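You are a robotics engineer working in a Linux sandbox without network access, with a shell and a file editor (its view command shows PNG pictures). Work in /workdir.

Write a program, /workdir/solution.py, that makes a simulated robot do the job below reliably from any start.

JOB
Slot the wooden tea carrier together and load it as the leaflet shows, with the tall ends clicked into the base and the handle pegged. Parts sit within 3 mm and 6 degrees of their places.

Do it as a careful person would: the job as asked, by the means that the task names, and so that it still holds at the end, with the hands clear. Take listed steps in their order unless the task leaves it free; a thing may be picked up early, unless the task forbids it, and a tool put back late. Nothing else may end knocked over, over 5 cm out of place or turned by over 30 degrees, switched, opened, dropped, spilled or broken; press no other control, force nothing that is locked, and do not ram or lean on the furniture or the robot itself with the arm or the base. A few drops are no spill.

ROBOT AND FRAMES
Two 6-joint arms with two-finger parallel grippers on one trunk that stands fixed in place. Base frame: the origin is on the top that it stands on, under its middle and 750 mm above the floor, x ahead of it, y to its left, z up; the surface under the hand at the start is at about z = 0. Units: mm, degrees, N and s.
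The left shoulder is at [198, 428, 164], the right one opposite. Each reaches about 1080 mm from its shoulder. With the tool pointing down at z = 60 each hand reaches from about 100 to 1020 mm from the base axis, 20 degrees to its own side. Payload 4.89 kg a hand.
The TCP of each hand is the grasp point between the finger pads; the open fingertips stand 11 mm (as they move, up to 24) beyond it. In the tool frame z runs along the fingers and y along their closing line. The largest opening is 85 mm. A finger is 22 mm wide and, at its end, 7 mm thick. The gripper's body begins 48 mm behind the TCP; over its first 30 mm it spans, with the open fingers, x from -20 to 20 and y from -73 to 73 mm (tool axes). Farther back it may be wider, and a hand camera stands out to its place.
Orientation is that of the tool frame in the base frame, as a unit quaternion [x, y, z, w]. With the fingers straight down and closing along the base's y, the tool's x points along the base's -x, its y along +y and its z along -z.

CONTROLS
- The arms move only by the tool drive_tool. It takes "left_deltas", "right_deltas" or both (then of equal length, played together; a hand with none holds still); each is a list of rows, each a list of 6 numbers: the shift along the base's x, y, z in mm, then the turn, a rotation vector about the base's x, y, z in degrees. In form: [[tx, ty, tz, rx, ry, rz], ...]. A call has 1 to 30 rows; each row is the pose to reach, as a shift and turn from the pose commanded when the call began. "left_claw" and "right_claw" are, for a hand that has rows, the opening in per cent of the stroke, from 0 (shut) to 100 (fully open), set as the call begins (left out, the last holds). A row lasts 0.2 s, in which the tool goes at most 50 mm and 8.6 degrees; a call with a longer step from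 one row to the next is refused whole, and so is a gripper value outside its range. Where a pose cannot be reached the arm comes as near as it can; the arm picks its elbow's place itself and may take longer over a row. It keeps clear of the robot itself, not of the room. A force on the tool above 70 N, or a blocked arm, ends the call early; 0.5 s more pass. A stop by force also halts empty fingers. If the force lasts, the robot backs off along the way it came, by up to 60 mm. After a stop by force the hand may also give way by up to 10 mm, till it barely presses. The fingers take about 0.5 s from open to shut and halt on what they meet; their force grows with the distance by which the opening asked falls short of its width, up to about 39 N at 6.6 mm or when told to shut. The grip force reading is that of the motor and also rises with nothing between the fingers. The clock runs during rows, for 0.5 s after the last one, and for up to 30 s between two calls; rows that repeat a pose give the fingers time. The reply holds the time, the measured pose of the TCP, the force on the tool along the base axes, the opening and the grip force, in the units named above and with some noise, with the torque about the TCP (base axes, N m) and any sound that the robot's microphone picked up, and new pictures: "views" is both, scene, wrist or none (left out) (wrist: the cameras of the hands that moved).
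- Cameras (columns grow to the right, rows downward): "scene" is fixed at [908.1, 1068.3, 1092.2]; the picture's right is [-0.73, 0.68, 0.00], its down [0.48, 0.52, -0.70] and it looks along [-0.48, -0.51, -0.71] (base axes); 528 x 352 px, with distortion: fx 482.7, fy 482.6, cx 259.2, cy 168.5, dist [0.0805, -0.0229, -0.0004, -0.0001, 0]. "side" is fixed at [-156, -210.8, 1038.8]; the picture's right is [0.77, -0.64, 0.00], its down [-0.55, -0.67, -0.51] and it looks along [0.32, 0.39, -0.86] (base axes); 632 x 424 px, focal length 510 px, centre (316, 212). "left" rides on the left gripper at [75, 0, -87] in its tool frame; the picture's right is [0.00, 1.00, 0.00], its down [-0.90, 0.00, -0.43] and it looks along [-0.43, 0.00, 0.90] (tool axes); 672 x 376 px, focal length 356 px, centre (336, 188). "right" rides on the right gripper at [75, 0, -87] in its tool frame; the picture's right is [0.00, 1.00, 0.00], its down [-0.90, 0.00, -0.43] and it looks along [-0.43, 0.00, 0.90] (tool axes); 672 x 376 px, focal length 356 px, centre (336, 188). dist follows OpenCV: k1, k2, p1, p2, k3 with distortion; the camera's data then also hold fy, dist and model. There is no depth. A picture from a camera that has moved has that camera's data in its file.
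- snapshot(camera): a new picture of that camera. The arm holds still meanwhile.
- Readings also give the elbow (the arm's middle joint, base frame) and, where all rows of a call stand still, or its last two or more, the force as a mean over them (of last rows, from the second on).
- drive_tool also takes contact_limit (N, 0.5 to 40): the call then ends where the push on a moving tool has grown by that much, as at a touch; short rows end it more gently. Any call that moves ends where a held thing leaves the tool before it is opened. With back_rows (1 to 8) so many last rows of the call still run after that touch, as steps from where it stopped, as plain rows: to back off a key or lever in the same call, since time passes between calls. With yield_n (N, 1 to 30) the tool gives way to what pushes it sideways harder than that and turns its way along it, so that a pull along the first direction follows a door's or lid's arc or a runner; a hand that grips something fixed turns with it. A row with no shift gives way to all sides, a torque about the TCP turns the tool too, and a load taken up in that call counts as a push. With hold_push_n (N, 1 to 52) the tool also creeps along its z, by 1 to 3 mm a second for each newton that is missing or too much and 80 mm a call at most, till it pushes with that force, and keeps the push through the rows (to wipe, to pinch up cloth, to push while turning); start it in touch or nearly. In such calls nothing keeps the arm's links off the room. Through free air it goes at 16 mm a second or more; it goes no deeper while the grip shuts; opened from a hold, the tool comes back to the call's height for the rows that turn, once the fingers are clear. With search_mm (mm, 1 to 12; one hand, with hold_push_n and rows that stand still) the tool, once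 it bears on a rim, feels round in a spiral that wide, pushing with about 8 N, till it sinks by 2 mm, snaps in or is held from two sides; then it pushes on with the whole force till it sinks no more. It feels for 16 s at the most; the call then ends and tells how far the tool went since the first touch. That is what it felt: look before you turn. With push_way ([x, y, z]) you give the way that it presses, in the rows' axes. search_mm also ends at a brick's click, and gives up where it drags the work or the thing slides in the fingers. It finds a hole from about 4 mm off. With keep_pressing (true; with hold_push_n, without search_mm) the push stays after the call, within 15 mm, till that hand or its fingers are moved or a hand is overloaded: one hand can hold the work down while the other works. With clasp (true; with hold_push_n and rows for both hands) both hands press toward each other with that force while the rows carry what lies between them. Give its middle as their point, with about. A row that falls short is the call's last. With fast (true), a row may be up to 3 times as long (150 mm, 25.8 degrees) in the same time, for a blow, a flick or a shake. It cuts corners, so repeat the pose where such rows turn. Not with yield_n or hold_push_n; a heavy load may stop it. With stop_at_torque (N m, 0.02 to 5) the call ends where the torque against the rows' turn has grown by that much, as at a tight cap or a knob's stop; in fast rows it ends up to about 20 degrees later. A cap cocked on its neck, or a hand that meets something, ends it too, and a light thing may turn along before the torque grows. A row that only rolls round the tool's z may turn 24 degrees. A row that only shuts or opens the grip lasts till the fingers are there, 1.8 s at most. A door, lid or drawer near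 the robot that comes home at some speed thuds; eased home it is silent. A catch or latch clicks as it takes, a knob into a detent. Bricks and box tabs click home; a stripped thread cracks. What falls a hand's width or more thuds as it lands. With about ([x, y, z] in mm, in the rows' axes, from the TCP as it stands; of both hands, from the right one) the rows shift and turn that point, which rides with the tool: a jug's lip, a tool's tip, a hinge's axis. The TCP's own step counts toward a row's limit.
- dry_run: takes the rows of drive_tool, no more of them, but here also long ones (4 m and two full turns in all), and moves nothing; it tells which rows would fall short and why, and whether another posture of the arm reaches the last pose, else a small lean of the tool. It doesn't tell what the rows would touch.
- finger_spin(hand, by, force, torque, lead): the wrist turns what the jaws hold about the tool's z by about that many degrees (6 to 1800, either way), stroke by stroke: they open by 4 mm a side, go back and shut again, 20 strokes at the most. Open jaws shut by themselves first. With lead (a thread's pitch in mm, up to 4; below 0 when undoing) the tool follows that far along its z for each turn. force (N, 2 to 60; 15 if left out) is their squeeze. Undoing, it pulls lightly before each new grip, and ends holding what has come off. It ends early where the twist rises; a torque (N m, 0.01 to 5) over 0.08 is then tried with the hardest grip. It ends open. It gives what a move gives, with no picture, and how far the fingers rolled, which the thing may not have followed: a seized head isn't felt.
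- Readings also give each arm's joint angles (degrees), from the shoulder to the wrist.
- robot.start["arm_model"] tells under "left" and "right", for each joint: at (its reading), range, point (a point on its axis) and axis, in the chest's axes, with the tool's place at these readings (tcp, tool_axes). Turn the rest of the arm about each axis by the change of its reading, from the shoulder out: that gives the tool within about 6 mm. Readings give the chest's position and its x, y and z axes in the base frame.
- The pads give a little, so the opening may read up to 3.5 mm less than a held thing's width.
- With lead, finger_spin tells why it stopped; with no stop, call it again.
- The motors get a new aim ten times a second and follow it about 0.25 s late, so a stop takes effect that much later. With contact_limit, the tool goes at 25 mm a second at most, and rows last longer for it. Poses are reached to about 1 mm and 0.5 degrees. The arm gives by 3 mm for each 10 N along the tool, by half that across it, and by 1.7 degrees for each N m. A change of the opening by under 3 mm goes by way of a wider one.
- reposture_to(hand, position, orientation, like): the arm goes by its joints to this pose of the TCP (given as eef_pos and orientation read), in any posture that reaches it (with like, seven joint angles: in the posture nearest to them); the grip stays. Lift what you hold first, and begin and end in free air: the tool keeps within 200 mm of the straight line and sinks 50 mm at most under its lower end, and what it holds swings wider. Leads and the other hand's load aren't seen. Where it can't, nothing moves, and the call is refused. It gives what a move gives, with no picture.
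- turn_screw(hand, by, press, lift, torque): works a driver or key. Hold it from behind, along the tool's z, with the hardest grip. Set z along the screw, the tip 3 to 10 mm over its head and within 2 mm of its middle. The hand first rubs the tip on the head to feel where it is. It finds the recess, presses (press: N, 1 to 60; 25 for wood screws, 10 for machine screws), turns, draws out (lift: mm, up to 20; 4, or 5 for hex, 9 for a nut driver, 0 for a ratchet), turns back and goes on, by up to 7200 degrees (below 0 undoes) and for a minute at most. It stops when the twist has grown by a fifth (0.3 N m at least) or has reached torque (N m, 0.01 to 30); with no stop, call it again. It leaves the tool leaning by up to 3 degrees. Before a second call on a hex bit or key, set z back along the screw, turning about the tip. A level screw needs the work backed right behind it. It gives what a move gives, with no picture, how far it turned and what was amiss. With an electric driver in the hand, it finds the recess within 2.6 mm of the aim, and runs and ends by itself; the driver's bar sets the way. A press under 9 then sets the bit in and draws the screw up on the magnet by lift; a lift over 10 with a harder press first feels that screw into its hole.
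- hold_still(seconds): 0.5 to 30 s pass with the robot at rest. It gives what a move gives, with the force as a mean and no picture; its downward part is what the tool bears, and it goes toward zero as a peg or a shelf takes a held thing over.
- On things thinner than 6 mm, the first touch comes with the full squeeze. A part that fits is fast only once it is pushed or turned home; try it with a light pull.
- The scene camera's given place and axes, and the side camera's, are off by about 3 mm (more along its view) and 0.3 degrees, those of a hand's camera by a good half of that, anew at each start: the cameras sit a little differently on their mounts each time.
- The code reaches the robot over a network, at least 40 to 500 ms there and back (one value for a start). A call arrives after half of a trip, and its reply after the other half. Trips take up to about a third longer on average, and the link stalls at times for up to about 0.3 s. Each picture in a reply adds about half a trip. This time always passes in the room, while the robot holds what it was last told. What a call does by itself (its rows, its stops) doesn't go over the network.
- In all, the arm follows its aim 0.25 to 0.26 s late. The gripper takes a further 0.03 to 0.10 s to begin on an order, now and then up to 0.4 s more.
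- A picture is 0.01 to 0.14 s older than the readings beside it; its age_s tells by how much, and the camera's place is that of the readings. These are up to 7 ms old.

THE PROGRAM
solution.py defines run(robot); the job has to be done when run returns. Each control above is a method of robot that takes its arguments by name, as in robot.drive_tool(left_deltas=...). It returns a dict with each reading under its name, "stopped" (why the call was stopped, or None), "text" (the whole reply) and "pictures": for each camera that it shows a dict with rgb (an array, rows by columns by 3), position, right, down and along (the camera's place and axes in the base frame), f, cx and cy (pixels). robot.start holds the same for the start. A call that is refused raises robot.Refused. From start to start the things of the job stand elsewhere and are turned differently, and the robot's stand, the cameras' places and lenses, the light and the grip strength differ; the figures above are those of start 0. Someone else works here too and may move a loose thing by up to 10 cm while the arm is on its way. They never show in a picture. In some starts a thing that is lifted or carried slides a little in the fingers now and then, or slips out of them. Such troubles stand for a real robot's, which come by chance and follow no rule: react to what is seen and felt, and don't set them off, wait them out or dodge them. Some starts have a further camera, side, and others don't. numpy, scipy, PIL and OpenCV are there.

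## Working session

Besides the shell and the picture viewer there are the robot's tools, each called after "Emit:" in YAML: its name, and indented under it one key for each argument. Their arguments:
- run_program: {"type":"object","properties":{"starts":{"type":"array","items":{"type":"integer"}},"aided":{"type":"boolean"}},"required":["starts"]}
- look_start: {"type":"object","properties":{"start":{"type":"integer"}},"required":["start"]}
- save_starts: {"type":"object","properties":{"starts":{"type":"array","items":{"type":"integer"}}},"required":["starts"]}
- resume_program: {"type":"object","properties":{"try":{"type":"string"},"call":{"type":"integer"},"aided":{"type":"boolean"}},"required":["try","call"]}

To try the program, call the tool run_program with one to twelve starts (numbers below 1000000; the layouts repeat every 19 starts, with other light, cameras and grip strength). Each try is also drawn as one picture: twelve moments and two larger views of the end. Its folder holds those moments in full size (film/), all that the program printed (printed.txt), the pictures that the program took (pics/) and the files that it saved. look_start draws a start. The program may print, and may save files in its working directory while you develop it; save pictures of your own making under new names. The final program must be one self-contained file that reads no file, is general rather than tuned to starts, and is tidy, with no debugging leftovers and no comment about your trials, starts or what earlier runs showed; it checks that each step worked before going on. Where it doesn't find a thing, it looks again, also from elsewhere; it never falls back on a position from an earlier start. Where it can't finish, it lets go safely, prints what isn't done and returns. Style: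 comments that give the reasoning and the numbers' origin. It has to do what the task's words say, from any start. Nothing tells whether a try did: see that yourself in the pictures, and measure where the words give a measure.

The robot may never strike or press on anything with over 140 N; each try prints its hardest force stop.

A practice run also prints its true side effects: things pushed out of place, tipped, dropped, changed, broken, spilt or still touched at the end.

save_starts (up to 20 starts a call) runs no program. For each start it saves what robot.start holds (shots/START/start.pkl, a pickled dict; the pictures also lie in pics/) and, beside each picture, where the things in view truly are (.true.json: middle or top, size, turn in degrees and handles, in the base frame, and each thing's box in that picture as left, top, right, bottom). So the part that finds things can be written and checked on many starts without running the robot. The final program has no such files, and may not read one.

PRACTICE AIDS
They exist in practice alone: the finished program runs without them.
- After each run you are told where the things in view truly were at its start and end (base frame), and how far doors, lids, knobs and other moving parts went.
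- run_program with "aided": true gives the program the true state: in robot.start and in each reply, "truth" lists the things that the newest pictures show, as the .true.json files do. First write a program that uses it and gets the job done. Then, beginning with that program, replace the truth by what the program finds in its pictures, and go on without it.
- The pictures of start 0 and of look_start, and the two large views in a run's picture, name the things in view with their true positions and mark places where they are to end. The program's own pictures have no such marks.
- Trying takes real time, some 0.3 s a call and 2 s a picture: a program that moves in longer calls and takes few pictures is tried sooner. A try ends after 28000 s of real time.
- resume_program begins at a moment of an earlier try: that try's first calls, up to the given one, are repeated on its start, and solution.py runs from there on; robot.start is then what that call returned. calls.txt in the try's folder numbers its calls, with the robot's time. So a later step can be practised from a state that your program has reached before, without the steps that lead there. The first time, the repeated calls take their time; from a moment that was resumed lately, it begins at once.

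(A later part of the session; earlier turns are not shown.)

```bash
cd /workdir; cat src/g_plan.py
```

```text
# ---------------------------------------------------------------------------------------------
# Choosing a hand and a grip for a move from the table to a place
# ---------------------------------------------------------------------------------------------

LEAN_COSTS = {0: 0, 15: 6, 30: 14, 45: 24, 60: 36, 75: 50}
SLANT = 50.0  # how far a hand goes along its fingers where it cannot come straight down


class Grip:
    """The tool's pose in a thing's frame, the width between the pads there, and the openings
    to come and to go with. The cheaper grips are preferred.

    With `slant` the hand comes along its fingers; with `inside` one of them goes into the thing.
    A `rough` grip does for picking up, but not for fitting.
    """

    def __init__(self, cost, tool, width, come, go, slant=False, inside=False, rough=False):
        self.cost, self.tool, self.width, self.come, self.go = cost, tool, width, come, go
        self.slant, self.inside, self.rough = slant, inside, rough


def leans(most):
    """(cost, lean) up to the given one, either way."""
    return [(cost, side * lean) for lean, cost in LEAN_COSTS.items() if lean <= most
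            for side in ((1, -1) if lean else (1,))]


def pinch(x, y, yaw, lean, floor, top, width):
    """The tool pose that has the pads' lowest corner at the height `floor`, and the part of
    the 22 mm pads that is below `top` centred on (x, y)."""
    side, rise = np.sign(lean) or 1, (top - floor) / 2
    sine, cosine = np.sin(np.radians(abs(lean))), np.cos(np.radians(lean))
    # Where the pads' section at half that height begins and ends, from the corner toward the wrist.
    ends = (max(-rise * cosine / (sine + 1e-9), (rise * sine - 22) / cosine), rise * sine / cosine)
    tool = tool_at(0, 0, 0, 0, lean)
    corner = apply(tool, (11 * side, 0, fingertip(width)))
    return pose(x, y, 0, yaw) @ moved(tool, (side * np.mean(ends), 0, floor) - corner)


@functools.cache
def grips_for(shape):
    """The grips by which a part can be fitted."""
    def on_board(floor, places):
        return [Grip(cost + abs(x) / 4, pinch(x, 0, yaw, lean, floor, floor + 30, 8), 8, 24, 16)
                for x in places for yaw in (0, 180) for cost, lean in leans(30)]

    def on_wall(radius, top, width):
        """One finger inside. Its flat pad bridges the wall's curve, which adds 2.7 mm."""
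        return [Grip(cost + extra, pinch(0, radius - width / 2, yaw, lean, top - depth, top, width),
                     width, 22, 13, inside=True)
                for extra, depth in ((0, 18), (3, 13)) for yaw in (0, 180) for cost, lean in leans(15)]

    def across(extra, floor, top, width, x=0, yaw=0, room=18):
        return [Grip(extra + cost, pinch(x, 0, yaw, lean, floor, top, width), width, width + room, width + 9)
                for cost, lean in leans(60)]

    def by_tips(floor, top, width):
        """Keeps the hand as far as can be from what stands behind the thing."""
        return [Grip(20 + cost, pinch(-5 * np.sign(lean), 0, 0, lean, floor, top, width), width,
                     width + 18, width + 9, slant=True) for cost, lean in leans(75) if abs(lean) >= 45]

    if shape is TALL_END:  # the pads bear above and below the window
        return on_board(94, [0])
    if shape is CROSS:     # the tips stay 8 mm above the rack
        return on_board(21, [0, -37, 37])
    if shape in (CENTRE, RAIL):
        return on_board(18, [0, -12, 12] + ([-76, 76] if shape is RAIL else []))
    if shape is BAR:       # by the 31 mm that stay outside the tall end, or by the middle
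        return [Grip(cost + extra, pinch(x, 0, yaw, lean, floor, 14, 18), 18, 34, 28)
                for extra, floor in ((0, -2), (10, 2))  # on its rack, or on the table
                for x in (-137, 0) for yaw in (0, 180) for cost, lean in leans(30)]
    if shape is PEG:       # off the pads' middle, which else would rub on the tall end
        # A hand that takes a lying peg leans one way then, and the other way at the hole.
        lying = [Grip(40 + abs(lean - 45), inv(LYING) @ pinch(4, 0, yaw, side * lean, 1.5, 15, 15), 15, 30, 24)
                 for yaw, side in ((0, -1), (180, 1)) for lean in (45, 35, 55)]
        return across(0, 27, 50, 15, -3) + across(0, 27, 50, 15, 3) + by_tips(27, 50, 15) + lying
    if shape is CUP:       # fingers round a cup would meet the tall end or the bar
        return on_wall(27.5, 68, 5.9) + across(10, 47, 68, 55) + by_tips(47, 68, 55)
    if shape is POT:
        return on_wall(27, 58, 6.2) + across(10, 37, 58, 54) + by_tips(37, 58, 54)
    if shape is CREAMER:   # beside the spout; at an angle, and opened less, where it is tight
        return [grip for yaw in (0, 180) for turn in (0, -22, 22, -44, 44)
                for grip in across(abs(turn) / 3, 53, 74, 43, yaw=yaw + turn, room=18 - abs(turn) / 5.5)]
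    return across(0, 12.5, 27, 15) + by_tips(12.5, 27, 15)


def hands_apart(shape, tool, gap):
    """(gap, grip, turn) for the proper grips that leave room for a hand that holds the thing
    at `tool` and then draws back; the cheapest first."""
    def swept(tools, opening):
        balls = hand_balls(round(opening))[::2]
        return np.vstack([np.c_[apply(T, balls[:, :3]), balls[:, 3]] for T in tools])[None]

    first = swept([tool, tool @ pose(z=-SLANT)], gap)
    options = [(gaps_between(first, swept([turn @ grip.tool], grip.come))[0], grip, turn)
               for grip in grips_for(shape) for turn in same_looking(shape)[::3 if shape.round else 1]]
    return sorted((option for option in options if option[0] > ROBOT_MARGIN + 4),
                  key=lambda option: option[1].cost - min(option[0], 50))


@functools.cache
def rough_grips(shape):
    """Grips from all sides, for a thing that has fallen. A site is a frame whose y is the line on
    which the pads shut, with the width there and how far the tips may reach past that line."""
    half, height = shape.high[0] - 12, 52 if shape is TALL_END else shape.high[2]
    if shape.round:
        waists = {CUP: ((52, 55), (14, 47)), POT: ((44, 54), (14, 54)), CREAMER: ((60, 43), (16, 53)),
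                  LID: ((19, 15), (6, 54)), PEG: ((37, 15), (10, 7.4))}[shape]
        sites = [(pose(z=z, yaw=yaw), width, (9, 4)) for z, width in waists
                 for yaw in range(0, 180 if shape is CREAMER else 1, 30)]
    elif shape is BAR:
        sites = [(pose(x, 0, 7, roll=roll), width, (5,)) for x in (0, 70) for roll, width in ((0, 18), (90, 14))]
    else:  # one that lies flat offers only its edges, 8 mm high
        places = np.linspace(0, half, 4)
        sites = [(pose(x, 0, z), 8, (10,)) for x in places for z in (10, height - 10)]
        sites += [(pose(x, 0, height / 2, roll=90), height, (2.5,)) for x in places]
        sites += [(pose(z=113, yaw=90), 48, (2.5,))] if shape is TALL_END else []
    grips = []
    for site, width, bites in sites:
        for yaw, lean, bite in itertools.product((0, 180), range(0, 360, 30), bites):
            tool, come = site @ tool_at(0, 0, 0, yaw, lean) @ pose(z=bite - fingertip(width)), width + 18
            balls = hand_balls(round(come))
            if np.min(shape.distance(apply(tool, balls[:, :3])) - balls[:, 3]) > 2:
                # What stands firm is set upright if it is held from its top; else it is handed over.
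                upright = shape in (BAR, *CROCKERY) and tool[2, 2] < -0.4
                room = 0 if upright else max((gap for gap, _, _ in hands_apart(shape, tool, come)), default=0)
                onward = 0 if upright else 20 + 1.5 * max(55 - room, 0)
                cost = onward + 2 * (bites[0] - bite) + abs(site[0, 3]) / 10
                grips.append(Grip(cost, tool, width, come, come, rough=True))
    return grips


def touches():
    """Shut fingers on a tall end's top, as grips; some stand aside for a peg's head."""
    return [Grip(cost, pinch(0, y, yaw, lean, 134, 135, 0), 0, 0, 0) for yaw in (0, 90, 180, 270)
            for y, most in ((0, 30), (5, 0)) for cost, lean in leans(most)]


def same_looking(shape):
    """The turns after which a thing is as it was."""
    if shape is CREAMER:
        return [np.eye(4)]
    return [pose(yaw=yaw) for yaw in range(0, 360, 15 if shape.round else 180)]


class Place:
    """A part's pose on its host and the poses on its way there, in the host's frame. It may be
    let go `drop` mm above."""

    def __init__(self, host, at, way, cost=0, drop=0):
        self.host, self.at, self.way, self.cost, self.drop = host, at, way, cost, drop

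    @property
    def pose(self):
        return self.host.pose @ self.at


def lifted(tool, gap, load=None):
    """The tool pose straight above from which hand and load pass over everything."""
    points = apply(tool, hand_balls(round(gap))[:, :3])
    if load:
        points = np.vstack([points, apply(tool @ load[1], load[0].balls[:, :3])])
    return moved(tool, max(OVER_ALL + 5 - points[:, 2].min(), 5) * Z)


class Plan:
    """Who takes a thing how, and to which place. The turns are from same_looking."""

    def __init__(self, arm, thing, grip, turn_in=HERE, place=None, turn_out=HERE):
        self.arm, self.thing, self.grip = arm, thing, grip
        self.turn_in, self.place, self.turn_out = turn_in, place, turn_out

    @property
    def grasp(self):
        return self.thing.pose @ self.turn_in @ self.grip.tool

    @property
    def entry(self):
        """The tool's pose just short of the thing."""
        if self.grip.slant or self.thing.fallen:
            return self.grasp @ pose(z=-SLANT)
        tips = apply(self.grasp, hand_balls(round(self.grip.come))[:, :3])[:, 2].min()
        return moved(self.grasp, (self.thing.balls[:, 2].max() + 18 - tips) * Z)

    @property
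    def goal(self):
        return self.place.pose @ self.turn_out

    @property
    def hold(self):
        """The thing's pose in the tool frame: as measured once it is held."""
        return self.arm.grip if self.arm.held else inv(self.grip.tool)

    def way(self):
        """The thing's poses from the start of its way to the place."""
        return [self.place.host.pose @ T @ self.turn_out for T in (*self.place.way, self.place.at)]

    def tools(self):
        return [T @ inv(self.hold) for T in self.way()]

    def taking(self, under):
        """The runs down to the thing and up with it, off the things under it."""
        thing, grip, tool, entry = self.thing, self.grip, self.grasp, self.entry
        load = thing.shape, inv(grip.tool)
        return [Run([lifted(entry, grip.come), entry, tool], grip.come,
                    gripped=[thing] if grip.inside or not thing.fallen else [], margin=1.5),
                Run([tool, entry, lifted(entry, grip.width, load)], grip.width, load, [thing], under, margin=1)]

    def putting(self):
        """The runs into the place and away from it."""
        *way, end = self.tools()
        end, load = moved(end, self.place.drop * Z), (self.thing.shape, self.hold)
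        return [Run([lifted(way[0], self.grip.width, load), *way, end], self.grip.width, load,
                    [self.thing], self.place.host.group, margin=1.5),
                Run([end, lifted(end, self.grip.go)], self.grip.go, gripped=[self.thing], margin=1.5)]


class Planner:
    """Finds the cheapest plans, away from the tool poses at which an arm has had trouble."""

    def __init__(self, rig):
        self.rig, self.shunned = rig, []

    def cheapest(self, plans, runs_of, extras, bound):
        """(cost, plan) of the best of plans that share arm, thing and grip; (inf, None) if none
        is below the bound. Short joint moves are preferred, and room to spare."""
        def tightness(slack):
            return np.where(slack < rig.least_slack(arm), np.inf, 2.5 * np.maximum(8 - slack, 0))

        rig, arm, best = self.rig, plans[0].arm, (np.inf, None)
        post, runs = rig.post(rig.other(arm)), [runs_of(plan) for plan in plans]
        ends = [first.poses[-1] for first, _ in runs]
        angles = arm.solve(ends)
        costs = extras + 0.02 * norm(angles - arm.q) + 0.03 * np.maximum(np.abs(angles[:, 5]) - 120, 0)
        for tool in (tool for who, tool in self.shunned if who is arm):
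            costs += [np.interp(norm(delta(tool, end)), (0, 25, 100, 150), (60, 20, 10, 0)) for end in ends]
        # The pose in which the two runs meet tells the least that each plan can cost.
        least, live = np.full(len(plans), np.inf), costs < bound
        if live.any():
            slack = np.min([rig.slack(arm, angles[live], run, post) for run in runs[0]], 0)
            least[live] = costs[live] + tightness(slack)
        for k in np.argsort(least):
            if least[k] >= min(bound, best[0] - 3):
                break
            cost = costs[k] + tightness(rig.room_for(arm, runs[k], post))
            if cost < min(bound, best[0]) and any(True for _ in rig.rests_for(arm, runs[k])):
                best = cost, plans[k]
        return best

    def best_put(self, arm, thing, grip, places, bound=np.inf):
        plans = [Plan(arm, thing, grip, HERE, place, turn) for place in places
                 for turn in same_looking(thing.shape)]
        return self.cheapest(plans, Plan.putting, np.array([plan.place.cost for plan in plans]), bound)

    def choose(self, things, places, bound=np.inf):
        """The cheapest plan that takes one of the things to one of the places, or None. Without
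        places, it is a plan that just picks the thing up, by a rough grip."""
        best, grips_of = None, rough_grips if places is None else grips_for
        under = {thing: self.rig.touching(thing) for thing in things}
        options = [(grip, thing) for thing in things for grip in grips_of(thing.shape)]
        for grip, thing in sorted(options, key=lambda option: option[0].cost):
            plans = [Plan(None, thing, grip, turn) for turn in same_looking(thing.shape)]
            slants = np.array([180 - tilt_of(plan.grasp) for plan in plans])
            extras = grip.cost + np.where(slants < 80, thing.fallen * slants / 4, np.inf)
            for arm in self.rig.arms if extras.min() < bound else ():
                cost, plan = self.cheapest([Plan(arm, thing, grip, plan.turn_in) for plan in plans],
                                           lambda plan: plan.taking(under[thing]), extras, bound)
                more, put = self.best_put(arm, thing, grip, places, bound - cost) if plan and places else (0, plan)
                if put:
                    plan.place, plan.turn_out = put.place, put.turn_out
                    bound, best = cost + more, plan
        return best

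    def meeting(self, giver, grip, places):
        """Plans for one hand to hold its thing out in free air, and for the other to take it from
        there to one of the places; or None."""
        rig, taker, thing, own = self.rig, self.rig.other(giver), giver.held, inv(giver.grip)
        poses = twist(np.c_[rig.random.uniform((230, -200, 270), (380, 200, 380), (6000, 3)),
                            Rotation.random(6000, rig.random).as_rotvec(degrees=True)]) @ pose(*-thing.shape.middle)
        first = giver.solve(poses @ own)
        for _, proper, turn in hands_apart(thing.shape, own, grip.come)[:10]:
            take = self.best_put(taker, thing, proper, places)[1]
            if take is None:
                continue
            take.turn_in = turn
            second = taker.solve(poses @ turn @ proper.tool)
            # Both hands should point down as nearly as they can, with the wrists far from their ends.
            costs = (60 * np.maximum((poses @ own)[:, 2, 2], (poses @ turn @ proper.tool)[:, 2, 2])
                     + 0.1 * (np.abs(first[:, 5]) + np.abs(second[:, 5])) + 0.03 * norm(first - giver.q))
            for k in np.argsort(costs)[:min(40, np.isfinite(costs).sum())]:
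                out, tool = poses[k] @ own, poses[k] @ turn @ proper.tool
                giving = Run([out @ pose(z=-SLANT), out], grip.come, margin=TRAVEL_MARGIN)
                taking = Run([tool @ pose(z=-2 * SLANT), tool], proper.come, margin=TRAVEL_MARGIN)
                if (rig.room_for(giver, [giving], taker.bare_balls(second[k], proper.come)[0]) > 2
                        and rig.room_for(taker, [taking], giver.bare_balls(first[k], grip.come)[0]) > 2
                        and rig.slack(giver, first[k], partner=rig.post(taker))[0] > 10):
                    return Plan(giver, thing, grip, place=Place(GROUND, poses[k], [poses[k]])), take
        return None

    def in_place(self, thing, host, at, grips):
        """A plan to grasp a thing where it stands and take it to a pose on its host, or None."""
        place, least, best = Place(host, at, [inv(host.pose) @ thing.pose]), np.inf, None
        for grip, arm in itertools.product(sorted(grips, key=lambda grip: grip.cost), self.rig.arms):
            cost, plan = self.best_put(arm, thing, grip, [place], least - grip.cost)
            if plan:
                plan.turn_in = plan.turn_out
                least, best = cost + grip.cost, plan
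        return best

    def slots(self, thing):
        """The free places for a board or the bar on its rack."""
        if thing.shape is BAR:
            return [Place(rack, pose(z=BAR_REST), [pose(z=BAR_REST + 20)])
                    for rack in self.rig.things if rack.shape is BAR_RACK]
        return [Place(rack, at, [moved(at, 26 * Z), moved(at, 18 * Z)])
                for kit in KITS for shape, at in kit.members[1:] if shape is thing.shape
                for rack in self.rig.things if rack.shape is kit.shape
                if all(abs((inv(rack.pose) @ other.pose)[1, 3] - at[1, 3]) > 10 for other in rack.group[1:])]

    def spots(self, thing, posture=HERE, count=8):
        """Places on the open table, well within both arms' reach, where a thing can be set down."""
        shape, rig = thing.shape, self.rig
        others = [other for other in rig.things + KEEP_OUT if other is not thing]
        grid = np.array([(x, y, 0) for x in range(120, 581, 20) for y in range(-500, 601, 20)], float)
        near, far = np.sort([norm(grid[:, :2] - arm.hub[:2]) for arm in rig.arms], 0)
        reach = 0.2 * np.maximum(280 - near, 0) + 0.05 * np.maximum(far - 850, 0) + 0.01 * norm(grid - thing.middle)
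        posture = moved(posture, -np.r_[apply(posture, shape.middle)[:2], apply(posture, shape.corners)[:, 2].min()])
        some = shape.balls[::1 + len(shape.balls) // 24]
        places, drop = [], 4 if shape is BAR or tilt_of(posture) > 1 else 0  # the fingers may reach lower
        for yaw in [0] if len(same_looking(shape)) > 2 and tilt_of(posture) < 1 else range(0, 360, 45):
            centres = grid[:, None] + apply(pose(yaw=yaw) @ posture, some[:, :3])
            room = gaps_to(others, np.insert(centres, 3, some[:, 3], 2), 80)
            costs = np.where(room < 12, np.inf, 0.3 * np.maximum(70 - room, 0) + reach)
            for _ in range(count):
                k = costs.argmin()
                if np.isfinite(costs[k]):
                    at = pose(*grid[k], yaw) @ posture
                    places.append(Place(GROUND, at, [moved(at, 20 * Z)], costs[k], drop))
                    costs[norm(grid - grid[k]) < 110] = np.inf
        return places

    def relay(self, thing, places, bound):
        """A plan to a spot on the table from which another grip or hand can take a thing on."""
        spots, start = self.spots(thing), thing.pose
        for _ in range(4):
            plan = self.choose([thing], spots, bound) if spots else None
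            if plan is None:
                return None
            thing.pose = plan.goal
            onward = self.choose([thing], places, bound)
            thing.pose = start
            if onward:
                return plan
            spots.remove(plan.place)
        return None

    def ways_up(self, things, places, bound):
        """Yields plans, or None, to take one of the things toward one of the places: the simplest
        first, and what has fallen before the rest, since it may be in the way."""
        for thing in (thing for thing in things if thing.fallen):
            yield self.choose([thing], places, bound)
            yield self.choose([thing], None, bound)
        standing = [thing for thing in things if not thing.fallen]
        yield self.choose(standing, places, bound)
        yield from (self.relay(thing, places, bound) for thing in standing if thing.shape not in BOARDS)

    def ways_down(self, arm, grip, places, tries):
        """Yields lists of plans, or None, for the held thing: to one of the places, else back on
        its rack or on the table to be taken anew, else to the other hand. At last it is just laid
        down with the fingers pointing at the table."""
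        def put(places):
            plan = self.best_put(arm, thing, grip, places)[1] if places else None
            return plan and [plan]

        thing = arm.held
        if tries < 2 and not grip.rough:
            yield put(places)
        if abs(grip.tool[2, 1]) < 0.5:  # else one finger would be under it
            yield put(self.slots(thing))
            yield put([] if thing.shape in BOARDS else self.spots(thing))
        if tries < 4 and places:
            yield self.meeting(arm, grip, places)
        yield put(self.spots(thing, FINGERS_DOWN @ arm.grip))
```

```bash
cd /workdir; sed -n 1,340p src/h_job.py
```

```text
# ---------------------------------------------------------------------------------------------
# The job
# ---------------------------------------------------------------------------------------------

CELL_X, CELL_Y = 76.0, 37.0  # the middles of the cells between the boards
BAR_LEVEL = GROOVE_FLOOR + WINDOW - 8  # the windows' sill
CARRIER_TOP = GROOVE_FLOOR + 134
FACES = 149 + END_GROOVE + 4, 149 - END_GROOVE + 4  # how far from home the bar meets the tall ends
ORDER = [TALL_END] * 2 + [CROSS] * 2 + [CENTRE] + [RAIL] * 2 + [BAR] + [PEG] * 2 + [CUP] * 4 + [POT, CREAMER, LID]
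PUSH = {TALL_END: 16, CROSS: 8, CENTRE: 10, RAIL: 10, LID: 3}  # the catch takes at 9 N
FAIR = 150     # the cost of a plan above which other ways are tried first
PATIENCE = 10  # troubles in a row before the work is given up


def places_for(shape, carrier):
    """The places of a kind of part, as the leaflet shows them. Each way starts where the part
    is still some 10 mm clear of everything, for it to be measured there."""
    base = carrier[0]

    def host(kind):
        return next(thing for thing in carrier if thing.shape is kind)

    def from_above(on, at, *heights, **options):
        return Place(on, at, [moved(at, height * Z) for height in heights], **options)

    def past_bar(on, at, height, last=6):
        """A 55 mm thing would graze the bar, so it keeps 4 mm further out till it is below."""
        _, y, foot = (inv(base.pose) @ on.pose @ at)[:3, 3]
        out = 4 * np.sign(y) * on.pose[:3, :3].T @ base.pose[:3, 1]
        under = BAR_LEVEL - 4 - foot - height
        return Place(on, at, [moved(at, shift) for shift in (
            out + (CARRIER_TOP + 10 - foot) * Z, out + under * Z, (under - 3) * Z, last * Z)])

    far = 1 if base.pose[0, 1] > 0 else -1  # the side of the carrier away from the robot
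    if shape in (TALL_END, CROSS):
        groove = END_GROOVE if shape is TALL_END else CROSS_GROOVE
        return [from_above(base, pose(x, 0, GROOVE_FLOOR, 90), 24, 15) for x in (-groove, groove)]
    if shape is CENTRE:  # it has 2 mm of room at either end between the tall ends
        return [from_above(base, pose(0, 0, BASE_TOP), CARRIER_TOP + 12 - BASE_TOP, 46)]
    if shape is RAIL:
        return [from_above(base, pose(0, y, BASE_TOP), 56, 46) for y in (-RAIL_NOTCH, RAIL_NOTCH)]
    if shape is BAR:  # from either end, 1 mm above the sills
        at = pose(0, 0, BAR_LEVEL)
        return [Place(base, at, [moved(at, (FACES[0] + 15) * end * X + Z)], drop=1) for end in (-1, 1)]
    if shape is PEG:  # once half its shaft is in, it drops home by itself
        return [from_above(host(BAR), pose(x, 0, 14 - PEG_SHAFT), 46, cost=cost, drop=drop)
                for x in (-PEG_HOLE, PEG_HOLE) for cost, drop in ((0, 0), (15, 11))]
    if shape is CUP:
        return [past_bar(base, pose(x, y, BASE_TOP), 68) for x in (-CELL_X, CELL_X) for y in (-CELL_Y, CELL_Y)]
    if shape is POT:
        return [past_bar(base, pose(0, far * CELL_Y, BASE_TOP), 58)]
    if shape is CREAMER:  # the spout points outward
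        return [past_bar(base, pose(0, -far * CELL_Y, BASE_TOP, -90 * far), 42)]
    return [past_bar(host(POT), pose(z=58 - 6.5), 10, 11)]  # the lid's plug sinks 6.5 mm into the pot


class Hands:
    """The single moves: taking a thing up, fitting it into its place, and letting it go."""

    def __init__(self, rig, eyes):
        self.rig, self.eyes = rig, eyes
        self.watchers = []  # the arms whose cameras are on the joint that is being made

    def arrive(self, arm, runs_of, group):
        """Takes the hand to the start of its runs, and finds the things that they lead to."""
        def start():
            return runs_of()[0].poses[0]

        self.rig.travel(arm, start(), runs_of())
        if group and (not self.eyes.locate(arm, group) or norm(delta(arm.tool, start())) > 15):
            self.rig.travel(arm, start(), runs_of())

    def grasp(self, plan, runs_of):
        """Shuts the fingers on a thing, after a last look from just short of it. Returns the
        thing's pose in the tool frame."""
        rig, arm, thing = self.rig, plan.arm, plan.thing
        rig.open(arm, plan.grip.come)
        self.arrive(arm, runs_of, thing.group)
        rig.line(arm, moved(plan.entry, max(arm.tool[2, 3] - plan.entry[2, 3], 0) * Z), plan.entry)
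        views = [self.eyes.look(arm)]
        if not self.eyes.confirm(thing.group, views, 3) and not thing.fallen:  # that may lie half hidden
            raise Missing(thing.group)
        if len(thing.group) > 1:  # it has some play in its rack or its place
            fit(views, [Body([thing], [1, 1, 0, 0, 0, 1] if thing.shape.round else [0.3, 0.3, 0, 1, 0, 0.2])],
                rig.things)
        return self.shut_on(plan)

    def shut_on(self, plan):
        """Goes by feel from the entry to the grasp and shuts the fingers; backs off if that fails."""
        rig, arm, thing, grip = self.rig, plan.arm, plan.thing, plan.grip
        rig.settle(arm, plan.entry, within=0.8)
        entry, grasp = arm.aim, plan.grasp
        try:
            if rig.feel(arm, grasp @ inv(plan.entry) @ entry, 5) and norm(delta(arm.tool, grasp)[:3]) > 2:
                raise Trouble(f"the fingers met something on their way to the {thing.name}")
            rig.drive(arm, [arm.aim], 0)
            if abs(arm.gap - grip.width) > (4 if thing.shape.round else 2.5):
                raise Trouble(f"the fingers shut to {arm.gap:.0f} mm on the {thing.name}, not to {grip.width:.0f}")
        except Trouble:
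            rig.open(arm, grip.come)
            rig.feel(arm, entry, 8, 8)
            raise
        # The pads centre the thing and square it to themselves; the rest stays as it was seen.
        return twist(untwist(inv(arm.tool) @ grasp) * (1, 0, 1, 0, 1, 0)) @ inv(grip.tool)

    def take(self, plan):
        rig, arm, thing = self.rig, plan.arm, plan.thing
        grip = self.grasp(plan, lambda: plan.taking(rig.touching(thing)))
        entry = plan.entry @ inv(plan.grasp) @ arm.aim
        arm.hold(thing, grip)
        thing.leave()
        rig.line(arm, entry, speed=15)
        rig.line(arm, lifted(arm.aim, arm.gap, arm.load))

    def hand_over(self, give, take):
        """One hand holds a thing out; the other looks at it and takes it."""
        rig, giver, taker, thing = self.rig, give.arm, take.arm, give.thing
        thing.fallen = True
        self.arrive(giver, give.putting, [])
        rig.open(taker, take.grip.come)
        views = self.watch(give) + self.watch(give, from_above=True)
        self.measure(give, [self.eyes.look(giver)] + views)
        for back in (SLANT, 0):
            # Its own camera alone tells the taker where the thing is by its own readings.
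            fit(views, [Body([thing], [2] * 6, thing.pose @ pose(*thing.shape.middle))], rig.things)
            giver.grip = inv(giver.tool) @ thing.pose
            run = Run([take.entry @ pose(z=-back), take.grasp], take.grip.come)
            if rig.room_for(taker, [run], giver.bare_balls(giver.q, give.grip.come)[0]) < -4:
                raise NoWay(f"the {thing.name} is not held so that the {taker.name} hand can take it")
            if back:
                rig.travel(taker, run.poses[0], alone=True)
                views.append(self.eyes.look(taker))
        rig.line(taker, take.entry)
        taker.hold(thing, self.shut_on(take))
        giver.held = None
        rig.open(giver, give.grip.come)
        rig.line(giver, giver.aim @ pose(z=-SLANT), speed=15)

    def watch(self, plan, from_above=False):
        """A list with the other hand's picture of the held part and its joint. The holding hand's
        own camera lies in the plane in which a part can slide between the pads, and sees little
        of that."""
        arm, thing = plan.arm, plan.thing
        points = np.vstack([apply(thing.pose, thing.shape.box), apply(plan.goal, thing.shape.middle)])
        if thing.shape is PEG:  # only its shaft shows from the side
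            points = apply(thing.pose, beads((0, 0, 12), (0, 0, -20), 8))
        if thing.shape is BAR:  # from its leading half to the tall end ahead
            ahead = (plan.goal[:3, 3] - plan.way()[0][:3, 3]) @ thing.pose[:3, 0]
            points = apply(thing.pose, [(x * np.sign(ahead), y, z) for x in (30, 230)
                                        for y in (-40, 40) for z in (-60, 20)])
        across = np.degrees(np.arctan2(arm.tool[1, 1], arm.tool[0, 1]))
        downs, headings = ((80, 70, 60, 45), (90, 270)) if from_above else ((35, 45, 55), (0, 180))
        views = self.eyes.view_of([self.rig.other(arm)], points, (280, 340, 400, 470), downs,
                                  across + np.array(headings), [thing], plan.putting())
        self.watchers = [arm] + [view.arm for view in views]
        return views

    def pictures(self):
        return [self.eyes.look(arm) for arm in self.watchers]

    def measure(self, plan, views, pushed=0):
        """Fits the held part and what it goes into together, to views of both; the first is the
        holding hand's. What the cameras and the arms' readings are off by then drops out. The
        carrier may have been pushed lengthwise by so many mm."""
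        things, arm, held, host = self.rig.things, plan.arm, plan.thing, plan.place.host
        mounts = mounts_for(views, arm)
        play = 1.5 if held.shape in CROCKERY else 0.15  # a round wall rocks between flat pads
        swing = 3 if len(views) > 1 or held.shape in BOARDS else 0.5
        slide = 3 if len(views) > 1 or held.shape is not PEG else 0.2  # dark between the pads
        part = Body([held], [slide, play, slide, play, swing, 0.15], arm.tool)
        bodies = [] if host is GROUND else [levelled([thing for thing in host.group if thing is not held])]
        if pushed:
            scan(views[1:] or views, bodies[0], things, [pushed, 4, 0, 0, 0, 2])
        if bodies:
            fit(views, bodies, things, mounts, (3, 2))
        if slide > 1:
            find_in_hand(views, part, things)
        fit(views, [*bodies, part], things, mounts, (3, 2, 1, 0.5))
        if host.shape in (BAR, POT):  # these lie loose in the carrier
            fit(views, [Body([host], [3, 1 if host.shape is BAR else 3, 0.3, 0.1, 0.1, 0.3])], things)
        arm.grip = inv(arm.tool) @ held.pose

    def clicked(self, plan):
        """Whether the held part is a tall end whose catch has taken."""
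        host = plan.place.host
        return (plan.thing.shape is TALL_END and host.shape is BASE
                and self.rig.clicks > sum(thing.shape is TALL_END for thing in host.group))

    def lower(self, plan):
        """Lowers the held part into its place by feel. Returns whether it got home."""
        rig, arm, shape = self.rig, plan.arm, plan.thing.shape
        way, foot = plan.tools()[:-1], arm.grip[:3, 3]
        joint = shape in PUSH and plan.place.host is not GROUND

        def short():
            return plan.thing.pose[2, 3] - plan.goal[2, 3]

        if shape in (CENTRE, *CROCKERY) and len(way) > 1:
            rig.settle(arm, way[0], foot, 0.8)
        if any(rig.feel(arm, tool, 2.5) for tool in way[1:]):  # a harder touch turns it in the pads
            return False
        rig.settle(arm, way[-1], foot, 0.5)
        touched = rig.feel(arm, moved(arm.aim, -(short() + 8) * Z), 5 if joint else 2.5, 2)
        if not joint:
            return touched and short() < 8  # whatever else it could stand on is much higher
        search = {"search_mm": 3} if short() > 2.5 else {}
        rig.drive(arm, [arm.aim] * (2 if search else 5), hold_push_n=PUSH[shape], push_way=[0, 0, -1], **search)
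        if shape is TALL_END and plan.place.host.shape is BASE:
            return self.clicked(plan)
        if short() < 6:  # it may have slid in the pads instead of going in
            self.measure(plan, self.pictures())
        return short() < 3 and tilt_of(inv(plan.goal) @ plan.thing.pose) < (4 if shape is LID else 1.5)

    def slide(self, plan):
        """Slides the bar through both windows in stages. A miss would push the light carrier
        along almost unfelt, so each stage is looked at, from the side and from above."""
        rig, arm, misses = self.rig, plan.arm, 0
        for _ in range(14):
            start, home = plan.tools()
            home = moved(home, plan.place.drop * Z)
            way = unit(home[:3, 3] - start[:3, 3])
            short = (home[:3, 3] - arm.tool[:3, 3]) @ way
            if short < 3 or misses > 3:
                if abs(short) < 3:
                    rig.settle(arm, home)
                return misses <= 3
            tip = apply(arm.grip, (149 * np.sign(plan.thing.pose[:3, 0] @ way), 0, 7))
            face = next((face for face in FACES if -9 < short - face < 6), None)
            if face:  # it has not gone in
                misses, stop = misses + 1, face + 12
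            else:
                rig.settle(arm, moved(home, -short * way), tip)
                stops = FACES[0] - 15, 150, FACES[1] + 12, FACES[1] - 15
                stop = next((stop for stop in stops if stop < short - 8), 0)
            rig.feel(arm, moved(arm.aim, (short - stop) * way), 3, 1.5 if stop + 15 in FACES else 6)
            views = self.watch(plan, from_above=True) + self.watch(plan)
            self.measure(plan, [self.eyes.look(arm)] + views, pushed=16)
        return False

    def peg(self, plan):
        """Tries for the hole in hops, first along the pads, where the peg may have slid. Rubbing
        about for it would drag the bar along."""
        rig, arm = self.rig, plan.arm
        start, home = plan.tools()
        along, height = unit(np.cross(home[:3, 1], Z)), start[2, 3] - home[2, 3]
        for a, b in ((0, 0), (3, 0), (-3, 0), (0, 2.2), (0, -2.2), (6, 0), (-6, 0)):
            above = moved(home, a * along + b * np.cross(Z, along) + height * Z)
            if not rig.feel(arm, above, 3):
                rig.settle(arm, above, arm.grip[:3, 3], 0.6)
                # 8 N let the tip's chamfer find the hole; the rest of the way is free.
                rig.feel(arm, moved(arm.aim, (PEG_SHAFT - 12 - height) * Z), 8, 2)
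            short = arm.tool[2, 3] - home[2, 3]
            if short < PEG_SHAFT - 9:
                if not plan.place.drop:
                    rig.feel(arm, moved(arm.aim, -(short + 4) * Z), 4, 2)
                return True
            height = short + 4
            rig.line(arm, moved(arm.aim, 4 * Z))
        return False

    def back_out(self, plan):
        """Takes the held part back along its way, by feel."""
        *way, home = plan.tools()
        for tool in way[::-1]:
            if norm(tool[:3, 3] - home[:3, 3]) > norm(plan.arm.tool[:3, 3] - home[:3, 3]) + 1:
                self.rig.feel(plan.arm, tool, 6, 8)

    def put(self, plan):
        """Takes the held part to the start of its way, measures it there and fits it, a few times
        if need be."""
        rig, arm, thing, host = self.rig, plan.arm, plan.thing, plan.place.host
        fitting = self.lower
        if host.group[0].shape is BASE:
            fitting = {BAR: self.slide, PEG: self.peg}.get(thing.shape, fitting)
        self.arrive(arm, plan.putting, [] if host is GROUND else host.group)
        # It may have slid down in the pads by some 20 mm, so the end of its descent is felt.
        start = plan.tools()[0]
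        rig.line(arm, moved(start, np.clip(arm.tool[2, 3] - start[2, 3], 0, 18) * Z), speed=30)
        for _ in range(3):
            if rig.feel(arm, plan.tools()[0], 3, 6) and not self.clicked(plan):
                rig.feel(arm, moved(arm.aim, 10 * Z), 3)
            if self.clicked(plan):
                break
            views = self.watch(plan, from_above=True) if fitting == self.slide else []
            views += self.watch(plan)
            self.measure(plan, [self.eyes.look(arm)] + views)
            if rig.room_for(arm, plan.putting()) < rig.least_slack(arm):
                raise NoWay(f"there is no room to put the {thing.name} in as it is held")
            if fitting(plan):
                break
            self.back_out(plan)
        else:
            raise Trouble(f"the {thing.name} does not go into its place")
        thing.pose, thing.fallen = plan.goal, tilt_of(plan.goal) > 1
        if host is not GROUND:
            thing.join(host)
        self.let_go(plan)

    def let_go(self, plan):
        rig, arm = self.rig, plan.arm
        arm.held = None
        rig.open(arm, plan.grip.go)
        rig.line(arm, moved(arm.aim, 30 * Z), speed=10)
        rig.line(arm, lifted(arm.aim, arm.gap))

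    def draw(self, plan, load):
        """Grasps a thing where it stands, and slides it to its goal along with the rest of the load."""
        rig, arm = self.rig, plan.arm
        hold = self.grasp(plan, plan.putting)
        start, target = arm.tool, plan.goal @ inv(hold)
        target[2, 3] = start[2, 3]
        if not rig.feel(arm, target @ inv(start) @ arm.aim, 12, 3):  # the carrier slides at under 6 N
            rig.settle(arm, target, hold[:3, 3])
        change = arm.tool @ inv(start)
        for thing in load:
            thing.pose = change @ thing.pose
        levelled(plan.thing.group)
        self.let_go(plan)

    def centre(self, plan):
        """Slides a piece of crockery to the middle of its place. It shifts as the pads shut on it,
        so it is watched meanwhile."""
        rig, arm, thing = self.rig, plan.arm, plan.thing
        arm.hold(thing, self.grasp(plan, plan.putting))
        try:
            self.watch(plan)
            for _ in range(3):
                self.measure(plan, self.pictures())
                off = inv(thing.pose) @ plan.goal
                turn = yaw_of(off) if thing.shape is CREAMER else 0
                if norm(off[:2, 3]) < 0.7 and abs(turn) < 1.5:
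                    break
                target = moved(thing.pose @ pose(yaw=turn), (plan.goal - thing.pose)[:3, 3] * (1, 1, 0))
                rig.feel(arm, target @ inv(thing.pose) @ arm.aim, 6, 2)
        finally:
            self.let_go(plan)

    def press(self, plan):
```

```bash
cd /workdir; sed -n 341,700p src/h_job.py
```

```text
        """Presses a tall end back into its catch, with shut fingers on its top."""
        rig, arm = self.rig, plan.arm
        rig.drive(arm, [arm.aim], 0)
        self.arrive(arm, plan.putting, plan.thing.group)
        rig.line(arm, moved(plan.grasp, 8 * Z))
        if rig.feel(arm, moved(arm.aim, -14 * Z), 4, 2):
            rig.drive(arm, [arm.aim] * 5, hold_push_n=12, push_way=[0, 0, -1])
        rig.line(arm, lifted(arm.aim, 0))

    def peg_top(self, plan):
        """How far the top of a peg is above its proper height, as the shut fingers feel it."""
        rig, arm = self.rig, plan.arm
        tips = apply(arm.aim, [(x, 0, fingertip(0)) for x in (-9, 9)])
        lowest = tips[tips[:, 2] < tips[:, 2].min() + 2].mean(0)
        tool = moved(arm.aim, apply(plan.goal, (0, 0, 50)) - lowest)
        rig.drive(arm, [arm.aim], 0)
        rig.line(arm, moved(tool, (arm.aim[2, 3] - tool[2, 3]) * Z))
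        rig.feel(arm, moved(tool, -8 * Z), 3, 2)
        height = arm.tool[2, 3] - tool[2, 3]
        rig.line(arm, lifted(arm.aim, 0))
        return height

    def rise(self):
        """After a trouble, takes both hands straight up into free air, by feel."""
        for arm in self.rig.arms:
            for _ in range(3):
                top = lifted(arm.tool, arm.gap, arm.load)
                if top[2, 3] < arm.tool[2, 3] + 8 or not self.rig.feel(arm, top, 8, 8):
                    break


class Job:
    """Works through the leaflet, and finds a way on after each trouble."""

    def __init__(self, robot):
        self.rig = Rig(robot)
        self.eyes, self.planner = Eyes(self.rig), Planner(self.rig)
        self.hands = Hands(self.rig, self.eyes)
        self.plan, self.puts = None, 0  # the plan in hand, and the tries to put its thing down
        self.places = {}  # for each thing in the carrier, its place in the base's frame
        self.errors = {}  # for those that lie loose in it, how far off they were last seen
        self.mended = collections.Counter()  # how often each thing was pressed or set right
        self.lost = []    # what is Missing and has to be found again
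        self.inspected = False

    @property
    def carrier(self):
        return next((thing.group for thing in self.rig.things if thing.shape is BASE), [])

    @property
    def holder(self):
        return next((arm for arm in self.rig.arms if arm.held), None)

    def fitted(self, *shapes):
        return [thing for thing in self.carrier if thing.shape in shapes]

    def loose(self, shape):
        return [thing for thing in self.rig.things if thing.shape is shape and thing not in self.carrier]

    def to_do(self):
        """The parts that are not yet in the carrier, in the leaflet's order."""
        shapes = list(ORDER)
        for thing in self.carrier[1:]:
            shapes.remove(thing.shape)
        return shapes

    def to_mend(self):
        """The things in the carrier that need a hand again, the least tried first. Which tall
        end has let go cannot be heard. Half the tolerance is left for the error of seeing."""
        ends = self.fitted(TALL_END)
        things = ends if self.rig.clicks < len(ends) else []
        things += [thing for thing, error in self.errors.items() if error > 0.55]
        return sorted((thing for thing in things if self.mended[thing] < 3), key=self.mended.__getitem__)

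    def free_places(self, shape):
        return [place for place in places_for(shape, self.carrier)
                if all(norm((place.pose - thing.pose)[:3, 3]) > 25 for thing in self.fitted(shape))]

    # --- the steps ---

    def step(self):
        if self.lost:
            self.eyes.find_again(self.lost[0].group, self.lost[0].region)
            self.lost.pop(0)
        elif self.holder:
            self.put_down()
        elif self.to_mend():
            self.mend(self.to_mend()[0])
        elif self.to_do():
            self.take_next()
        else:
            self.inspect()

    def take_next(self):
        rig, shape = self.rig, self.to_do()[0]
        # The first tall end is a handle by which the carrier can be drawn to a better place.
        if len(self.carrier) == 2 and not self.roomy(0) and self.shift_carrier(lambda: self.roomy(12)):
            return
        things, places = self.loose(shape), self.free_places(shape)
        try:
            # Next to a column, the robot's own guard has the last word on how near a hand may go.
            for rig.robot_margin, bound in ((ROBOT_MARGIN, FAIR), (18, FAIR), (18, np.inf)):
                plan = next(filter(None, self.planner.ways_up(things, places, bound)), None)
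                if plan:
                    self.plan, self.puts = plan, 0
                    self.hands.take(plan)
                    return
        finally:
            rig.robot_margin = ROBOT_MARGIN
        if not self.shift_carrier(lambda: self.planner.choose(things, self.free_places(shape))):
            raise NoWay(f"no hand can bring the {shape.name} to its place")

    def roomy(self, spare):
        """Whether the arms can work round the carrier where it stands. A shoulder sweeps 222 mm
        wide at its height, and the bar needs a free way to one of the tall ends."""
        rig, (bar,) = self.rig, self.loose(BAR)
        corners = [(a * x, b * y, 0) for x, y in ((114, 28), (149, 9)) for a in (-1, 1) for b in (-1, 1)]
        corners = apply(self.carrier[0].pose, corners)[:, :2]
        if min(norm(corners - arm.hub[:2]).min() for arm in rig.arms) < 222 + spare:
            return False
        with rig.imagining(without=[thing for shape in BOARDS for thing in self.loose(shape)]):
            places = [place for place in self.free_places(BAR) if gaps_to(
                KEEP_OUT + rig.things, Thing(BAR, place.host.pose @ place.way[0]).balls[None])[0] > 6 + spare / 2]
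            return places and any(self.planner.best_put(arm, bar, grip, places)[1] for arm in rig.arms
                                  for grip in grips_for(BAR) if grip.cost < 10 and grip.tool[0, 3] < -100)

    def shift_carrier(self, good):
        """Draws the carrier by a tall end to the nearest pose that is `good`, or else first takes
        a piece of crockery out of the way. Returns whether it could."""
        rig, planner, base = self.rig, self.planner, self.carrier[0]
        others = [thing for thing in rig.things if thing not in self.carrier]
        crockery = [thing for thing in others if thing.shape in CROCKERY and not thing.fallen]
        fixed = KEEP_OUT + [thing for thing in others if thing not in crockery]
        body, start, options = Body(self.carrier), base.pose, []
        for end, far, heading, yaw in itertools.product(self.fitted(TALL_END), (15, 30, 50, 75, 100, 130, 160),
                                                        range(0, 360, 30), (0, -12, 12, -25, 25, -40, 40)):
            shift = pose(*far * pose(yaw=heading)[:2, 0], 0, yaw)
            way = sweep([end.pose, start @ shift @ self.places[end]], 20, 8) @ inv(self.places[end])
            balls = np.array([Thing(BASE, T).balls for T in way])

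            def blocks(things, margin):
                gaps = gaps_to(things, balls)
                return gaps.min() < min(gaps[0], 10) - 0.5 or gaps[-1] < min(gaps[0], margin) - 0.5

            if not blocks(fixed, 12):
                in_way = [thing for thing in crockery if blocks([thing], 25)]
                options.append((far + 3 * abs(yaw) + 150 * len(in_way), end, shift, way, in_way))
        patience = 40  # each test of a pose may take a few seconds
        for _, end, shift, way, in_way in sorted(options, key=lambda option: option[0]):
            with rig.imagining(without=in_way):
                body.place(way[-1])
                worth_it = good()
                body.place(start)
                plan = worth_it and planner.in_place(end, base, shift @ self.places[end], grips_for(TALL_END))
            patience -= len(self.carrier) > 2
            if plan and in_way:
                with rig.imagining(besides=[Thing(BASE, T) for T in way]):
                    spots = planner.spots(in_way[0])
                plan = spots and planner.choose(in_way[:1], spots)
            if plan:
                self.plan, self.puts = plan, 0
                if in_way:
                    self.hands.take(plan)
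                else:
                    self.hands.draw(plan, self.carrier)
                    self.eyes.locate(plan.arm, self.carrier)
                    print("The carrier is drawn to where the arms have room.")
            if plan or not patience:
                return bool(plan)
        return False

    def put_down(self):
        """Takes the held thing where it was meant to go; if that has failed, the next best way."""
        arm, plans, thing = self.holder, [self.plan], self.holder.held
        if self.puts or self.plan.place is None:
            due = self.to_do()[:1] == [thing.shape]
            ways = self.planner.ways_down(arm, self.plan.grip, self.free_places(thing.shape) if due else [], self.puts)
            plans = next(filter(None, ways), None)
        self.puts += 1
        if plans is None:
            raise Trouble(f"there is no room to put the {thing.name} down")
        self.plan = plans[0]
        if len(plans) > 1:
            try:
                self.hands.hand_over(*plans)
            finally:
                if self.holder is not arm:
                    self.plan, self.puts = plans[1], 0
            print(f"The {thing.name} is handed over.")
            return
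        self.hands.put(self.plan)
        if thing in self.carrier:
            self.check(self.plan)
        elif thing.fallen:  # it will have toppled
            self.lost.append(Missing([thing]))

    def mend(self, thing):
        """Presses a tall end home again, or slides a loose thing to the middle of its place."""
        self.mended[thing] += 1
        grips = touches() if thing.shape is TALL_END else grips_for(thing.shape)
        self.plan = self.planner.in_place(thing, self.carrier[0], self.places[thing], grips)
        if self.plan and thing.shape is TALL_END:
            self.hands.press(self.plan)
        elif self.plan and thing.shape is BAR:
            self.hands.draw(self.plan, [thing, *self.riders(thing)])
            self.review(thing, self.both_sides([thing]))
        elif self.plan:
            self.hands.centre(self.plan)
            self.review(thing, self.hands.pictures())

    # --- the checks ---

    def riders(self, thing):
        """What moves along with a thing in the carrier."""
        return self.fitted({BAR: PEG, POT: LID, LID: POT}.get(thing.shape))

    def check(self, plan):
        """Makes sure that the part just let go sits in its place. The boards were seen in their
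        joints while they were held, and cannot leave them."""
        thing, host = plan.thing, plan.place.host
        self.places[thing] = self.places.get(host, HERE) @ plan.place.at @ plan.turn_out
        if thing.shape is PEG:
            height = self.hands.peg_top(plan)
            if abs(height) > 4:
                thing.leave()
                raise Missing([thing], f"the peg's top is felt {height:+.0f} mm off its height")
        elif thing.shape not in BOARDS:
            self.review(thing, self.hands.pictures())
        print(f"The {thing.name} is in its place.")

    def error_of(self, thing, views):
        """How far a thing that lies loose in the carrier is off its place, as a share of the 3 mm
        and 6 degrees allowed; None if the views do not show it near there."""
        things, base = self.rig.things, self.carrier[0]
        fit(views, [levelled(self.carrier)], things, mounts_for(views, views[0].arm), (3, 2, 1, 0.5))
        goal, spout = base.pose @ self.places[thing], thing.shape is CREAMER
        body = Body([thing], [3, 3, 0.3, 0.1, 0.1, 5 if spout else 0.3], riders=self.riders(thing))
        body.place(goal)
        scan(views, body, things, [8, 2 if thing.shape is BAR else 8, 0, 0, 0, 20 * spout])
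        fit(views, [body], things)
        off = inv(goal) @ thing.pose
        if support(views, [thing], things) > PRESENT:
            return max(norm(off[:3, 3]) / 3, abs(yaw_of(off)) / 6)
        body.place(goal)
        return None

    def review(self, thing, views):
        """Notes how well a loose thing sits. Bad news has to be borne out by a view of its own."""
        error = self.error_of(thing, views)
        for extra, downs in enumerate(((75, 85, 60), (50, 40, 60))):
            if error is None or error > 0.55 and not extra:
                views = views + self.eyes.close_view([thing], downs)
                error = self.error_of(thing, views)
        self.errors[thing] = error
        if error is None:
            del self.errors[thing]
            thing.leave()
            raise Missing([thing], f"the {thing.name} is not seen in its place")

    def both_sides(self, things):
        across = yaw_of(self.carrier[0].pose) + 90
        return [view for turn in (0, 180) for view in self.eyes.close_view(things, (62, 72, 52), [across + turn])]

    def inspect(self):
        """Looks the loaded carrier over."""
        views = self.both_sides(self.carrier)
        if not self.eyes.confirm(self.carrier, views[:1]):
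            raise Missing(self.carrier)
        for thing in self.fitted(BAR, CUP, CREAMER, LID):  # the lid hides the pot, and tells for it
            self.review(thing, views)
        self.inspected = True

    # --- the whole ---

    def learn_from(self, trouble):
        """What is missing has to be found, and a pose that gave trouble is shunned. A loose thing
        that the fingers have fumbled may have fallen over."""
        plan = self.plan
        if isinstance(trouble, Missing):
            self.lost.append(trouble)
        elif plan and not self.lost and not self.holder:
            self.planner.shunned.append((plan.arm, plan.grasp))
            if not isinstance(trouble, NoWay) and len(plan.thing.group) == 1:
                plan.thing.fallen = True
                self.lost.append(Missing([plan.thing]))
        elif plan and not self.lost and plan.place:
            self.planner.shunned.append((plan.arm, plan.tools()[-1]))

    def work(self):
        self.eyes.survey()
        troubles, least_left, shaken = 0, len(ORDER), False
        while self.to_do() or self.to_mend() or not self.inspected:
            try:
                if shaken:
                    self.hands.rise()
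                shaken = False
                self.step()
            except Trouble as trouble:
                print(f"Trouble: {trouble}.")
                troubles, shaken = troubles + 1, True
                if troubles > PATIENCE:
                    raise
                self.learn_from(trouble)
            if len(self.to_do()) < least_left:
                troubles, least_left = 0, len(self.to_do())

    def finish(self):
        """Puts down what is still held, takes the hands clear and tells what is not done."""
        for _ in range(4):
            try:
                self.hands.rise()
                if self.holder:
                    self.puts = 4
                    self.put_down()
                break
            except Trouble as trouble:
                print(f"Trouble: {trouble}.")
        left = [f"{shape.name} not in its place" for shape in self.to_do()]
        left += [f"{thing.name} off its place" for thing, error in self.errors.items() if error > 1]
        if self.rig.clicks < len(self.fitted(TALL_END)):
            left.append("a tall end not clicked in")
        if not left and not self.inspected:
            left.append("the last look at the carrier")
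        print("Not done: " + ", ".join(left) + "." if left else "The carrier is assembled and loaded.")


def run(robot):
    job = Job(robot)
    try:
        job.work()
    except Exception as trouble:  # whatever it was, the hands still have to let go safely
        print(f"Giving up: {trouble}.")
    job.finish()
```

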